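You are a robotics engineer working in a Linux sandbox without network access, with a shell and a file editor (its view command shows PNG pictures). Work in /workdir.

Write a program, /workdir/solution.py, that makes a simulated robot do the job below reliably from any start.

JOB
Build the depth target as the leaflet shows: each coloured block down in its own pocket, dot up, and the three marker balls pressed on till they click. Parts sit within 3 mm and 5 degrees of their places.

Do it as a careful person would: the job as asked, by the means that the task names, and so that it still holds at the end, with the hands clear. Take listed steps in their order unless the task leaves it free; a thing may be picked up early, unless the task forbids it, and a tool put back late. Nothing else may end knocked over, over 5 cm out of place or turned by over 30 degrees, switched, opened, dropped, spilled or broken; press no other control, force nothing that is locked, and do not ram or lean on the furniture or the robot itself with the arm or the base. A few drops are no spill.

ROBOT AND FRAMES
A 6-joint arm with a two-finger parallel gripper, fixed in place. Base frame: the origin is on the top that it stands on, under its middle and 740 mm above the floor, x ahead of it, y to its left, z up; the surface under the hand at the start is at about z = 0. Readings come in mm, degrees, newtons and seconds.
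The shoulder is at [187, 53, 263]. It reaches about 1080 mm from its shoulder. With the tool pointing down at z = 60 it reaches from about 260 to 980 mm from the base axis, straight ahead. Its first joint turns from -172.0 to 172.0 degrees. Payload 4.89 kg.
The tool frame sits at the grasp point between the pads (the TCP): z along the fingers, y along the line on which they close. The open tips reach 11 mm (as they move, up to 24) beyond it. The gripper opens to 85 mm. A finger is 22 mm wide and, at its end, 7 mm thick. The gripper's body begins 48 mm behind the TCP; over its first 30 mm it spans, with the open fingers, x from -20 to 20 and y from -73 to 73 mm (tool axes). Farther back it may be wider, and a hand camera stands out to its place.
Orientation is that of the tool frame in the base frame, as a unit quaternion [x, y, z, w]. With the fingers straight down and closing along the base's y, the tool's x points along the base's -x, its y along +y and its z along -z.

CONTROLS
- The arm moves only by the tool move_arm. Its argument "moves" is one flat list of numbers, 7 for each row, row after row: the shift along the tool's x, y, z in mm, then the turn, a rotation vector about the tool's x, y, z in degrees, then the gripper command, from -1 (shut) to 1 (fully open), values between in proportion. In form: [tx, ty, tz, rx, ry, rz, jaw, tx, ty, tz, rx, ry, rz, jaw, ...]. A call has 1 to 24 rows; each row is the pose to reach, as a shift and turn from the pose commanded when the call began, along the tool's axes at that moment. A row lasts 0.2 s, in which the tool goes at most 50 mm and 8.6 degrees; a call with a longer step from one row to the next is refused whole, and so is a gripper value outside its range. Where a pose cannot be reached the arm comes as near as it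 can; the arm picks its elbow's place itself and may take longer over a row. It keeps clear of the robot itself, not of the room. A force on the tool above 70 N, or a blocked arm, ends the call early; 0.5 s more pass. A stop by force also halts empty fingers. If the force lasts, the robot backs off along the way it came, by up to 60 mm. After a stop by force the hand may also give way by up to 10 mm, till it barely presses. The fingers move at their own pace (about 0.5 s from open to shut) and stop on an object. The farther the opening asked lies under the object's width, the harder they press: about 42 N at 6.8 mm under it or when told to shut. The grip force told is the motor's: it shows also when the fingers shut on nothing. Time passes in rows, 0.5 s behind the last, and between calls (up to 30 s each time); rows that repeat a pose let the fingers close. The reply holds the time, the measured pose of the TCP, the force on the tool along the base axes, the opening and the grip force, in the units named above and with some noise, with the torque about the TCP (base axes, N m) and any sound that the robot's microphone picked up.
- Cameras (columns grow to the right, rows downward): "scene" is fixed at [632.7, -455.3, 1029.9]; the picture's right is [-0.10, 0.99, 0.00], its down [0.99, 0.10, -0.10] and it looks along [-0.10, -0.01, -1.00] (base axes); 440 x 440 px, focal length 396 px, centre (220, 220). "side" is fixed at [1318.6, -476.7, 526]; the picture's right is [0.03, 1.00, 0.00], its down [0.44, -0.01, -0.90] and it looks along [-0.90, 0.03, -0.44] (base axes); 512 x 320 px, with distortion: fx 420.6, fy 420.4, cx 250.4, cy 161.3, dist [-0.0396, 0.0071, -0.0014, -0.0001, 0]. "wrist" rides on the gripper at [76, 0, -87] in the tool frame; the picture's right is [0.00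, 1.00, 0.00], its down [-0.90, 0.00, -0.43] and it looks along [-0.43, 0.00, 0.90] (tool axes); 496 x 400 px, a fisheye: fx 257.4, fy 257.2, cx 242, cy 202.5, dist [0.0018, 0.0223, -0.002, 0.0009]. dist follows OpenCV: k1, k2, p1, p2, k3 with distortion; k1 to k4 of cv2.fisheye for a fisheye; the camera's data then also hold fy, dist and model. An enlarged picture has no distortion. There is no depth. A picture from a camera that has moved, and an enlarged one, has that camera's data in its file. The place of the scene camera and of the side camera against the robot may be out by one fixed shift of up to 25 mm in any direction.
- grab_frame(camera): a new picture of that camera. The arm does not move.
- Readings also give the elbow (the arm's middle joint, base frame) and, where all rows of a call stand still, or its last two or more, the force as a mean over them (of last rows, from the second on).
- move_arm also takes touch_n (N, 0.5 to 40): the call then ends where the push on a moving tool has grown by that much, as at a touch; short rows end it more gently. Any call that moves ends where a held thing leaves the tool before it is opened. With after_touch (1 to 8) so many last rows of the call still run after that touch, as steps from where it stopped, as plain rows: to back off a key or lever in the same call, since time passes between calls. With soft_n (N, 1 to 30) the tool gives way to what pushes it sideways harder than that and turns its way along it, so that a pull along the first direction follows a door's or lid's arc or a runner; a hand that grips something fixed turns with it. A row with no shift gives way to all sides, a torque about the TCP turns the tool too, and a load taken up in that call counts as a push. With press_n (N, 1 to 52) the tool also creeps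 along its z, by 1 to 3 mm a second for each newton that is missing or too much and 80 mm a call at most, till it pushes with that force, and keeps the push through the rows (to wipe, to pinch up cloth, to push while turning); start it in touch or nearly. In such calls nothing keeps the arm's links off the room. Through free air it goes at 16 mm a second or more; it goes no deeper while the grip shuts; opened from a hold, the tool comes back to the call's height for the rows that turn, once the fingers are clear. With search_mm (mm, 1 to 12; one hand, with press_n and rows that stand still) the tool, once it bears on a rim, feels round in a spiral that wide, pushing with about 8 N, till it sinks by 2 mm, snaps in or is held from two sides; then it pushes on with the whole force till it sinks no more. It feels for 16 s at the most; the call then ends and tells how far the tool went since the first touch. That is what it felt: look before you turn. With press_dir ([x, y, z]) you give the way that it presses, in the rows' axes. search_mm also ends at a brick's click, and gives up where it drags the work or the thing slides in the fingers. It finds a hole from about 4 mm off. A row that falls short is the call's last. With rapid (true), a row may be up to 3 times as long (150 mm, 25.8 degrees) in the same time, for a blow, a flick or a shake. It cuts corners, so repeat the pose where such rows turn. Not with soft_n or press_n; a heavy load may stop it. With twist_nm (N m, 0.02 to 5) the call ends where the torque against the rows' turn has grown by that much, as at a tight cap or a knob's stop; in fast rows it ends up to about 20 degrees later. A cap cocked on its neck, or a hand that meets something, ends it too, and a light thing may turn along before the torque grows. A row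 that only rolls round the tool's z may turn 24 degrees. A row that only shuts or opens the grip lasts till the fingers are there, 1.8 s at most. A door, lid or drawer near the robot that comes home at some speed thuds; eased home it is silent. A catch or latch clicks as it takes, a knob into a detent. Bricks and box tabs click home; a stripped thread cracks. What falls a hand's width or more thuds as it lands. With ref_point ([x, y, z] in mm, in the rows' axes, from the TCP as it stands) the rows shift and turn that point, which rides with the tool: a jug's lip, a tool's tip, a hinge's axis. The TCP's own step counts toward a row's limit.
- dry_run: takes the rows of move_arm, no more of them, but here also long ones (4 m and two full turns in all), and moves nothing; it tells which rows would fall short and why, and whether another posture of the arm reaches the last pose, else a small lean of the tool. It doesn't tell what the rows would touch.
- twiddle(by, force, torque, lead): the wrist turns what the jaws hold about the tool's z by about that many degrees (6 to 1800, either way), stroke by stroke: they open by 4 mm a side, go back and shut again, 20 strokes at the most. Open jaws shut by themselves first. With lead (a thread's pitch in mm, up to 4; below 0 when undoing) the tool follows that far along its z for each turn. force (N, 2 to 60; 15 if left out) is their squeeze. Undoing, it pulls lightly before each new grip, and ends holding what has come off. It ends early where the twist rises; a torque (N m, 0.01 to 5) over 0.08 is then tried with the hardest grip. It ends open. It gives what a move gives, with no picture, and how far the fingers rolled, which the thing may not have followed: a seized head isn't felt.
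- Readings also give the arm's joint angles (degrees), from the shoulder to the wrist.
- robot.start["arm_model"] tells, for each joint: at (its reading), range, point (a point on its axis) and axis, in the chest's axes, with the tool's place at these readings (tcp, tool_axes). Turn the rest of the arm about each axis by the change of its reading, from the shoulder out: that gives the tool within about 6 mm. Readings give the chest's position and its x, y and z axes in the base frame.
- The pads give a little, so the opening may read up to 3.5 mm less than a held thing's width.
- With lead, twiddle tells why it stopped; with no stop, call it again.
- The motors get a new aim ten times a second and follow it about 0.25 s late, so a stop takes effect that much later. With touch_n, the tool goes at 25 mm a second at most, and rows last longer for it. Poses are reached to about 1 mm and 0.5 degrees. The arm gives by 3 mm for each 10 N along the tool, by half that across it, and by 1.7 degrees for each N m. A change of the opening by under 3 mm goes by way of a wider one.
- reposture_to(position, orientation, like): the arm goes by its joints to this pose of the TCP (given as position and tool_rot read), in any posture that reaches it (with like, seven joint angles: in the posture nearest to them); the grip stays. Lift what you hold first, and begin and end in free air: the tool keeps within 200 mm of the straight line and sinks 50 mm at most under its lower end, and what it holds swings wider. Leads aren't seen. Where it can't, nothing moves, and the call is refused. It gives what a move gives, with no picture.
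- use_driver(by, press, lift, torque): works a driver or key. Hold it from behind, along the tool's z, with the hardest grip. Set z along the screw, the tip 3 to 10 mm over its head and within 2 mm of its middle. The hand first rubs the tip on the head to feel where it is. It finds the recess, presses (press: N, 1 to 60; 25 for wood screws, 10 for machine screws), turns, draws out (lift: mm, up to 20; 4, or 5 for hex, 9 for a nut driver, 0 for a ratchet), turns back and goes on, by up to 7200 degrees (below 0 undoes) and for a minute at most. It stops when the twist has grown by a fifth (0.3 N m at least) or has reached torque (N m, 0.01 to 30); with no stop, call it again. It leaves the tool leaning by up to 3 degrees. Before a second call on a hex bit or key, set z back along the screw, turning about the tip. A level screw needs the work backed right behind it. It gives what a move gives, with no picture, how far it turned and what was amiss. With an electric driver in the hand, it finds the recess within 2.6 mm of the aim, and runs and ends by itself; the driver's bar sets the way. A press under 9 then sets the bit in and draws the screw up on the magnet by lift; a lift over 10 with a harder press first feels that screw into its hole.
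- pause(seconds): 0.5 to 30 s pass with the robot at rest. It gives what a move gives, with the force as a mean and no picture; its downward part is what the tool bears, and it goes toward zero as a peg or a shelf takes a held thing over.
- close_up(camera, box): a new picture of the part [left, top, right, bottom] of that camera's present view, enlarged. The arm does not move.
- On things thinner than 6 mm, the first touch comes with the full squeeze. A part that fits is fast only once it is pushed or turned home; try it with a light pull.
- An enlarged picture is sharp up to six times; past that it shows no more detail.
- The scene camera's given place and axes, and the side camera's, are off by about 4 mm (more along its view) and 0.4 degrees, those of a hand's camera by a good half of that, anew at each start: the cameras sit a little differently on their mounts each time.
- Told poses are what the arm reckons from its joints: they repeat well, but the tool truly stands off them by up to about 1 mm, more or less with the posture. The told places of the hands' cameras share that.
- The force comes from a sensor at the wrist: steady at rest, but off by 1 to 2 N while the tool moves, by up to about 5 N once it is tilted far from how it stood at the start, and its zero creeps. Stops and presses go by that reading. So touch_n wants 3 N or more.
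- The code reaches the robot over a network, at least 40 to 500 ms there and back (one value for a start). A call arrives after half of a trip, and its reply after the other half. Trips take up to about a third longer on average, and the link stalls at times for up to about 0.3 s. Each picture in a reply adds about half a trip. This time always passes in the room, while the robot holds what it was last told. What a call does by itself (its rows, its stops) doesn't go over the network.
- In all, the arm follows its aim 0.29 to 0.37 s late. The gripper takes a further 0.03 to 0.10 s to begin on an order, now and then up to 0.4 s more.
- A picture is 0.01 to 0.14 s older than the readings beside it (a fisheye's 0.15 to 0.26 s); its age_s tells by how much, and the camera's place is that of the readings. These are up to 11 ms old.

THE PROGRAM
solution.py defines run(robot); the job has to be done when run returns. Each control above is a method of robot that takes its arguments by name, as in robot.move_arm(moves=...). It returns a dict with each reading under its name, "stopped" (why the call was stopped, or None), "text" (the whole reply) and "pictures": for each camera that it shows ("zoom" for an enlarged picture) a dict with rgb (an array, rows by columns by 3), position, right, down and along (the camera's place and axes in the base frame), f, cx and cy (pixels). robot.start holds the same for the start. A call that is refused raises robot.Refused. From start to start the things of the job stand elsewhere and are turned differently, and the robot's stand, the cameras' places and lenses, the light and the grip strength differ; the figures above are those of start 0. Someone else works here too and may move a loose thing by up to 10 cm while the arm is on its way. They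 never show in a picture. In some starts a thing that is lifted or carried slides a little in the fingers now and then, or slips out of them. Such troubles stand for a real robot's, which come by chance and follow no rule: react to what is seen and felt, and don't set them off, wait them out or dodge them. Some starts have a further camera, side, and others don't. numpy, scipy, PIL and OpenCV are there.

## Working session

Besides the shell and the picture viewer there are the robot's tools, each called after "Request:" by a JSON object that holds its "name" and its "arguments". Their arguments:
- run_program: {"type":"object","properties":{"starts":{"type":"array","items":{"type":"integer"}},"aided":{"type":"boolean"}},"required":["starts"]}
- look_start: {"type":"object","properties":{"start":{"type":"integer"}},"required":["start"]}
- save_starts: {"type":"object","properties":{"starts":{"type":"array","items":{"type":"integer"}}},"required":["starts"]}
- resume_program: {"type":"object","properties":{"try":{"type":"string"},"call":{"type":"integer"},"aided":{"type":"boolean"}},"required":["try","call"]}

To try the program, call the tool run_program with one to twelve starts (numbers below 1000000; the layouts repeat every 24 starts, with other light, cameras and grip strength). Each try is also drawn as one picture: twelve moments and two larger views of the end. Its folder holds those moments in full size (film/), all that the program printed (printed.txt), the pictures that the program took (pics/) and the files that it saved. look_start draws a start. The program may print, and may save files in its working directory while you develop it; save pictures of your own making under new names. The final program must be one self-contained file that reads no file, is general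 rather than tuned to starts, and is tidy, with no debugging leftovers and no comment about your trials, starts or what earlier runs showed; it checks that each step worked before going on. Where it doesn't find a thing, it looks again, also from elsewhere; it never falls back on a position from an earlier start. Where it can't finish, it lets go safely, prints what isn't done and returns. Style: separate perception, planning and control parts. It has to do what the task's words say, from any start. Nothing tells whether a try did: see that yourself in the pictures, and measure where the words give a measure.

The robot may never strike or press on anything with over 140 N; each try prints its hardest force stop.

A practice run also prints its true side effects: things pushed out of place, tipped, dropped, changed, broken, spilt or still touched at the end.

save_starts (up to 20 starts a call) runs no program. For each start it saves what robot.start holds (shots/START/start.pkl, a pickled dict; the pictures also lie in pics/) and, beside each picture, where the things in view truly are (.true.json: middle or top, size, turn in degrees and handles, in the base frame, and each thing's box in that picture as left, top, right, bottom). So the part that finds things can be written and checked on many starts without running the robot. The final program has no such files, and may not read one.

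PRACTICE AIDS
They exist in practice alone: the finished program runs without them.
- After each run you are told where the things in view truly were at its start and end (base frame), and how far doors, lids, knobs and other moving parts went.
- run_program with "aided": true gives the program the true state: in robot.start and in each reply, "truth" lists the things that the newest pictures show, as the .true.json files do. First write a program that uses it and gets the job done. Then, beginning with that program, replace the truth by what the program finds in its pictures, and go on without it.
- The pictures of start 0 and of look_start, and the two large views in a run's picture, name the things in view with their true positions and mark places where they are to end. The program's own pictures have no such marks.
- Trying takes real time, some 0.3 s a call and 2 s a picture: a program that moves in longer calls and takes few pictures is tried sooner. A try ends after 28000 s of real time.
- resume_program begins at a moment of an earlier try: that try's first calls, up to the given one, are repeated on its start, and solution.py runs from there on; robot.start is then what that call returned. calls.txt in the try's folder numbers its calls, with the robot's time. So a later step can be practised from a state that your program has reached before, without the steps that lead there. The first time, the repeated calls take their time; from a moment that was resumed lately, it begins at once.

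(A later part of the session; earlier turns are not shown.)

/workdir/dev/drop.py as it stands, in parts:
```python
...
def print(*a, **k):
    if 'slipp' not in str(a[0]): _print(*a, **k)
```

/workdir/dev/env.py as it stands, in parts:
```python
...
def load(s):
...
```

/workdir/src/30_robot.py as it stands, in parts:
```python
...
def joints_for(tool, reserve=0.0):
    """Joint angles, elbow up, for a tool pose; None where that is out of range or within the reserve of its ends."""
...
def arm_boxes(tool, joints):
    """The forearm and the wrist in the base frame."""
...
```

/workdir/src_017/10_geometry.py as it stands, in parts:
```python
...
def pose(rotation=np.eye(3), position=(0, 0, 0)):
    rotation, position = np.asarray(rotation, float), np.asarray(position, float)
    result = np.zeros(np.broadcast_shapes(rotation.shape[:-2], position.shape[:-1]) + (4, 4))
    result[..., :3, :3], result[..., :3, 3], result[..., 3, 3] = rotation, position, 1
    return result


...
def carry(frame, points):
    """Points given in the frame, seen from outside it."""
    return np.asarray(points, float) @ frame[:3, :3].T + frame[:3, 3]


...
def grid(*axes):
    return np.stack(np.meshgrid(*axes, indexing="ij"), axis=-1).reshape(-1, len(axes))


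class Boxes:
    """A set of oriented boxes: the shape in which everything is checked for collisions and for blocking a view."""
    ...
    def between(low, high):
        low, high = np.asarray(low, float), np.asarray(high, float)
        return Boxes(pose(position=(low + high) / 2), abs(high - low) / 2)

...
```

```bash
cd /workdir; cat runs/022_start69/pics/235_side.json; echo; cat runs/022_start69/pics/234_scene.json; echo; grep -n "hardest\|blocked" runs/021_start69/printed.txt | head; sed -n 1,60p src/40_views.py; cat dev/trace.py
```

```text
{"position": [1258.6, 551.1, 530.7], "right": [-0.7642, 0.645, 0.0], "down": [0.2623, 0.3107, -0.9136], "along": [-0.5893, -0.6981, -0.4066], "f": 420.6, "cx": 250.4, "cy": 161.3, "fy": 420.4, "dist": [-0.0396, 0.0071, -0.0014, -0.0001, 0], "model": "radial", "age_s": 0.044}
{"position": [863.9, 169.7, 1045.0], "right": [-0.802, 0.5973, 0.0], "down": [0.5701, 0.7655, -0.2982], "along": [-0.1781, -0.2392, -0.9545], "f": 439.3, "cx": 220.0, "cy": 220.0, "age_s": 0.053}


# ======================================================================================================================
# Perception: pictures and edge fitting
# ======================================================================================================================

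EDGE_STEP, EDGE_CONTRAST = 0.7, 0.02


class Lens:
    """Maps points in a camera's frame to picture coordinates: a pinhole, or a fisheye where the data say so."""

    def __init__(self, picture):
        self.focal = np.array([picture["f"], picture.get("fy", picture["f"])], float)
        self.centre = np.array([picture["cx"], picture["cy"]], float)
        self.fisheye = picture["dist"] if picture.get("model") == "fisheye" else None
        self.size = np.array(picture["rgb"].shape[1::-1])

    def project(self, points):
        if self.fisheye is None:
            return self.centre + self.focal * points[..., :2] / np.maximum(points[..., 2:], 1e-3)
        radius = np.maximum(np.linalg.norm(points[..., :2], axis=-1, keepdims=True), 1e-9)
        theta = np.minimum(np.arctan2(radius, points[..., 2:]), 1.5)
        bent = theta * np.polyval([*self.fisheye[::-1], 1], theta ** 2)
        return self.centre + self.focal * points[..., :2] * bent / radius


@dataclass
class Mount:
    """How a camera truly sits, in the frame of the place that is told for it."""
    error: np.ndarray = field(default_factory=pose)


class View:
    """A picture with its camera, and the hand as it stood in the way."""

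    def __init__(self, picture, mount, hand=Boxes()):
        axes = Rotation.from_matrix(np.column_stack([picture[name] for name in ("right", "down", "along")]))
        self.told, self.mount, self.hand = pose(axes.as_matrix(), picture["position"]), mount, hand
        self.lens = Lens(picture)
        self.image = cv2.GaussianBlur(picture["rgb"].astype(np.float32), (0, 0), 0.7)

    @property
    def frame(self):
        return self.told @ self.mount.error

    @property
    def eye(self):
        return self.frame[:3, 3]

    def project(self, points):
        return self.lens.project(carry(inverse(self.frame), points))

    def sees(self, points, blockers=Boxes()):
        pixels = self.project(points)
        seen = np.all((pixels > 3) & (pixels < self.lens.size - 3), axis=1)
        if self.lens.fisheye is not None:
            seen &= np.linalg.norm((pixels - self.lens.centre) / self.lens.focal, axis=1) < 1.08
        seen[seen] = ~(self.hand + blockers).hide(self.eye, points[seen])
        return seen


import pickle as _pickle, time as _time, traceback as _tb, json as _json
_LOG = open('log.txt', 'w'); _PICS = []; _STATE = {}
def _log(*a): print(*a, file=_LOG, flush=True)
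def _f(v):
    if isinstance(v, Fit): return 'Fit(%.2f %s)' % (v.support, _f(v.frame))
    if isinstance(v, Part): return v.name
    if isinstance(v, (Block, Ball)): return v.colour
    if isinstance(v, Grasp): return 'Grasp(w%.0f slant%.1f hold%.2f at %s)' % (v.width, v.slant, v.hold, v.held[:3, 3].round(1))
    if isinstance(v, np.ndarray) and v.shape == (4, 4): return '[%.1f %.1f %.1f yaw%.1f lean%.1f]' % (*v[:3, 3], heading(v[:3, 0]), lean(v))
    if isinstance(v, np.ndarray): return str(v.round(1)) if v.size < 8 else 'arr'
    if isinstance(v, (float, np.floating)): return '%.2f' % v
    if isinstance(v, (tuple, list)): return '(' + ' '.join(_f(x) for x in v[:5]) + ')'
    if isinstance(v, View): return 'v%d' % v.number
    if isinstance(v, (str, int, bool, np.bool_, type(None))): return str(v)
    return '.'
_depth = [0]
def _traced(f, name, enter):
    def g(*a, **k):
        head = '  ' * _depth[0] + name + ' ' + ' '.join(s for s in map(_f, a) if s != '.')
        if enter: _log(head); _depth[0] += 1
        t0 = _time.process_time()
        try: r = f(*a, **k)
        except Trouble as e:
            if enter: _depth[0] -= 1
            _log('  ' * _depth[0] + name, 'TROUBLE', e); raise
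        if enter:
            _depth[0] -= 1
            if r is not None: _log('  ' * _depth[0] + '  =>', _f(r))
        else: _log(head, '->', _f(r), '%.1fs' % (_time.process_time() - t0))
        return r
    return g
for _n in ('find_plate', 'find_board', 'find_leaflet', 'calibrate', 'recognise', 'fit_held', 'refit_plate', 'candidates', 'choose_grasp', 'in_the_way'):
    globals()[_n] = _traced(globals()[_n], _n, False)
for _c in (Scout, Fitter):
    for _n, _m in list(vars(_c).items()):
        if callable(_m) and _n not in ('__init__', '_view', 'wide', 'zoom', 'blockers', '_look_from', '_carry_over', '_over', '_lookout', '_release', '_withdraw', 'measure_held', 'check_plate', '_line_up', '_is_home', '_close_on', '_put'):
            setattr(_c, _n, _traced(_m, _n, True))
for _n in ('rough_grasp', 'resting_place'): setattr(Planner, _n, _traced(getattr(Planner, _n), 'plan.' + _n, False))
_fs = fit_shape
def _confirm(self, part, _c=Scout.confirm):
    globals()['fit_shape'] = _traced(_fs, 'fit_shape', False)
    try: return _c(self, part)
    finally: globals()['fit_shape'] = _fs
Scout.confirm = _confirm
def _review(self, _c=Scout.review):
    globals()['fit_shape'] = (lambda *a, **k: (_traced(_fs, 'review_fit', False) if a[4] == (3, 2, 1.5, 1) else _fs)(*a, **k))
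    try: return _c(self)
    finally: globals()['fit_shape'] = _fs
Scout.review = _review
_vinit = View.__init__
def _vi(self, picture, mount, hand=Boxes()):
    _vinit(self, picture, mount, hand); self.number = len(_PICS); a = _STATE['arm']; w = a.world
    _PICS.append(dict(pic={**picture, 'rgb': cv2.imencode('.png', picture['rgb'])[1]}, hand=(hand.frames, hand.halves), tool=a.tool, width=a.width, error=mount.error.copy(),
        held=None if a.part is None else (w.parts.index(a.part), a.grasp.held), plate=w.plate, board=w.board, leaflet=w.leaflet, table=w.table, grey=w.grey,
        parts=[(p.frame, p.fitted) for p in w.parts], truth=_STATE.get('truth')))
View.__init__ = _vi
_ainit = Arm.__init__
def _ai(self, *a): _ainit(self, *a); _STATE['arm'] = self
Arm.__init__ = _ai
class _Robot:
    def __init__(self, robot): self._r = robot; self.start = robot.start; self.Refused = robot.Refused; self.n = 0
    def __getattr__(self, name):
        def call(**k):
            r = getattr(self._r, name)(**k); self.n += 1
            if r.get('pictures'): _STATE['truth'] = r.get('truth')
            else:
                opts = {a: b for a, b in k.items() if a not in ('moves', 'press_dir')}
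                extra = {a: b for a, b in r.items() if a not in ('stopped', 'text', 'time_s', 'position', 'tool_rot', 'contact_force', 'torque', 'grip_width', 'grip_force', 'joint angles', 'elbow', 'chest position', 'chest axes', 'pictures', 'truth', 'mean force') and 'joints allow' not in a and 'stopped in' not in a}
                plain = not (opts or r['stopped'] or extra)
                _log('  ' * _depth[0] + ('. ' if plain else '* ') + '#%d t%.0f rows%d' % (self.n, r['time_s'], len(k.get('moves', ())) // 7), opts or '', r['position'], 'F', r.get('mean force') or r['contact_force'], 'w', r['grip_width'], r['grip_force'], (r['stopped'] or '')[:60], extra or '')
            return r
        return call
_run = run
def run(robot):
    try: _run(_Robot(robot))
    except Exception: _log(_tb.format_exc()); print(_tb.format_exc()[-600:])
    finally: _pickle.dump(_PICS, open('pics.pkl', 'wb'))
```

```bash
cd /workdir; cat > dev/t_arm.py <<'E'
exec(open('dev/env.py').read())
from scipy.spatial.transform import Rotation
def proj(c,p):
    R=np.array([c['right'],c['down'],c['along']]); q=(p-np.array(c['position']))@R.T
    uv,_=cv2.projectPoints(q.reshape(-1,1,3),np.zeros(3),np.zeros(3),np.array([[c['f'],0,c['cx']],[0,c.get('fy',c['f']),c['cy']],[0,0,1]]),np.array(c.get('dist',[0]*5),float))
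    return uv.reshape(-1,2)
def overlay(png,boxes,k=4,crop=None,raw=False):
    c=json.load(open(png[:-4]+'.json')); im=cv2.cvtColor(cv2.imread(png),cv2.COLOR_BGR2RGB); im=cv2.resize(im,None,fx=k,fy=k,interpolation=cv2.INTER_CUBIC)
    S=grid([-1,1],[-1,1],[-1,1])
    if not raw:
      for f,h in zip(boxes.frames,boxes.halves):
        P=proj(c,carry(f,S*h))*k
        for i in range(8):
            for j in range(i):
                if abs(S[i]-S[j]).sum()==2: cv2.line(im,tuple(P[i].astype(int)),tuple(P[j].astype(int)),(255,0,0),1,cv2.LINE_AA)
    if crop: im=im[crop[1]*k:crop[3]*k,crop[0]*k:crop[2]*k]
    return im
if __name__=='__main__':
    tool=pose(Rotation.from_quat([0.0, 0.903, -0.001, 0.43]).as_matrix(),[728.1,-43.2,68.2]); j=joints_for(tool); print(j)
    B=arm_boxes(tool,j)+Boxes.between((380,-158,48),(412,-126,70))
    print(B.frames[:,:3,3],B.halves)
    for n in('234_scene','235_side'):
        c=json.load(open('runs/022_start69/pics/%s.json'%n)); print(proj(c,B.frames[:,:3,3]))
    a=overlay('runs/022_start69/pics/235_side.png',B,6,(170,60,350,220)); b=overlay('runs/022_start69/pics/235_side.png',B,6,(170,60,350,220),True)
    cv2.imwrite('m.png',cv2.cvtColor(np.hstack([a,b]),cv2.COLOR_RGB2BGR))
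E
python dev/t_arm.py; grep -n "block" runs/021_start69/log.txt | head -20
```

```text
[-21.23  50.84 119.18 218.99  73.78 -13.8 ]
[[ 401.39 -125.08  338.33]
 [ 456.04  -78.19  145.3 ]
 [ 509.63  -30.88  183.02]
 [ 542.17  -42.77  219.16]
 [ 396.   -142.     59.  ]] [[ 58.   50.  238. ]
 [ 42.   42.  105.5]
 [ 42.   42.  100. ]
 [ 42.   42.   57.5]
 [ 16.   16.   11. ]]
[[323.46  72.08]
 [299.39 151.72]
 [297.3  173.68]
 [284.26 171.09]
 [295.58 135.53]]
[[337.35  58.34]
 [331.89 140.1 ]
 [334.04 135.97]
 [322.1  123.01]
 [325.67 157.5 ]]
29:    _try_places red block (v1 v2 v4 v6)
32:      inspect red block [ 310.2 -137.2   27.1]
33:        _look_anew red block [ 310.2 -137.2   27.1] () ()
37:        _look_anew red block [ 310.6 -136.7   26.9] (v10) ()
43:    _try_places yellow block (v1 v2 v4 v6)
46:      inspect yellow block [ 917.8 -296.2   23.9]
47:        _look_anew yellow block [ 917.8 -296.2   23.9] () ()
51:        _look_anew yellow block [ 918.3 -294.9   23.9] (v12) ()
57:    _try_places blue block (v1 v2 v4 v6)
60:      inspect blue block [ 395.2 -143.4   40. ]
61:        _look_anew blue block [ 395.2 -143.4   40. ] () ()
65:        _look_anew blue block [ 395.4 -142.9   40.1] (v14) ()
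72:    _try_places purple block (v1 v2 v4 v6)
75:      inspect purple block [659.7  28.4  22.1]
76:        _look_anew purple block [659.7  28.4  22.1] () ()
80:        _look_anew purple block [659.9  29.   22. ] (v16) ()
86:    _try_places green block (v1 v2 v4 v6)
89:      inspect green block [540.6  33.5  28.1]
90:        _look_anew green block [540.6  33.5  28.1] () ()
94:        _look_anew green block [540.5  34.   27.7] (v18) ()
```

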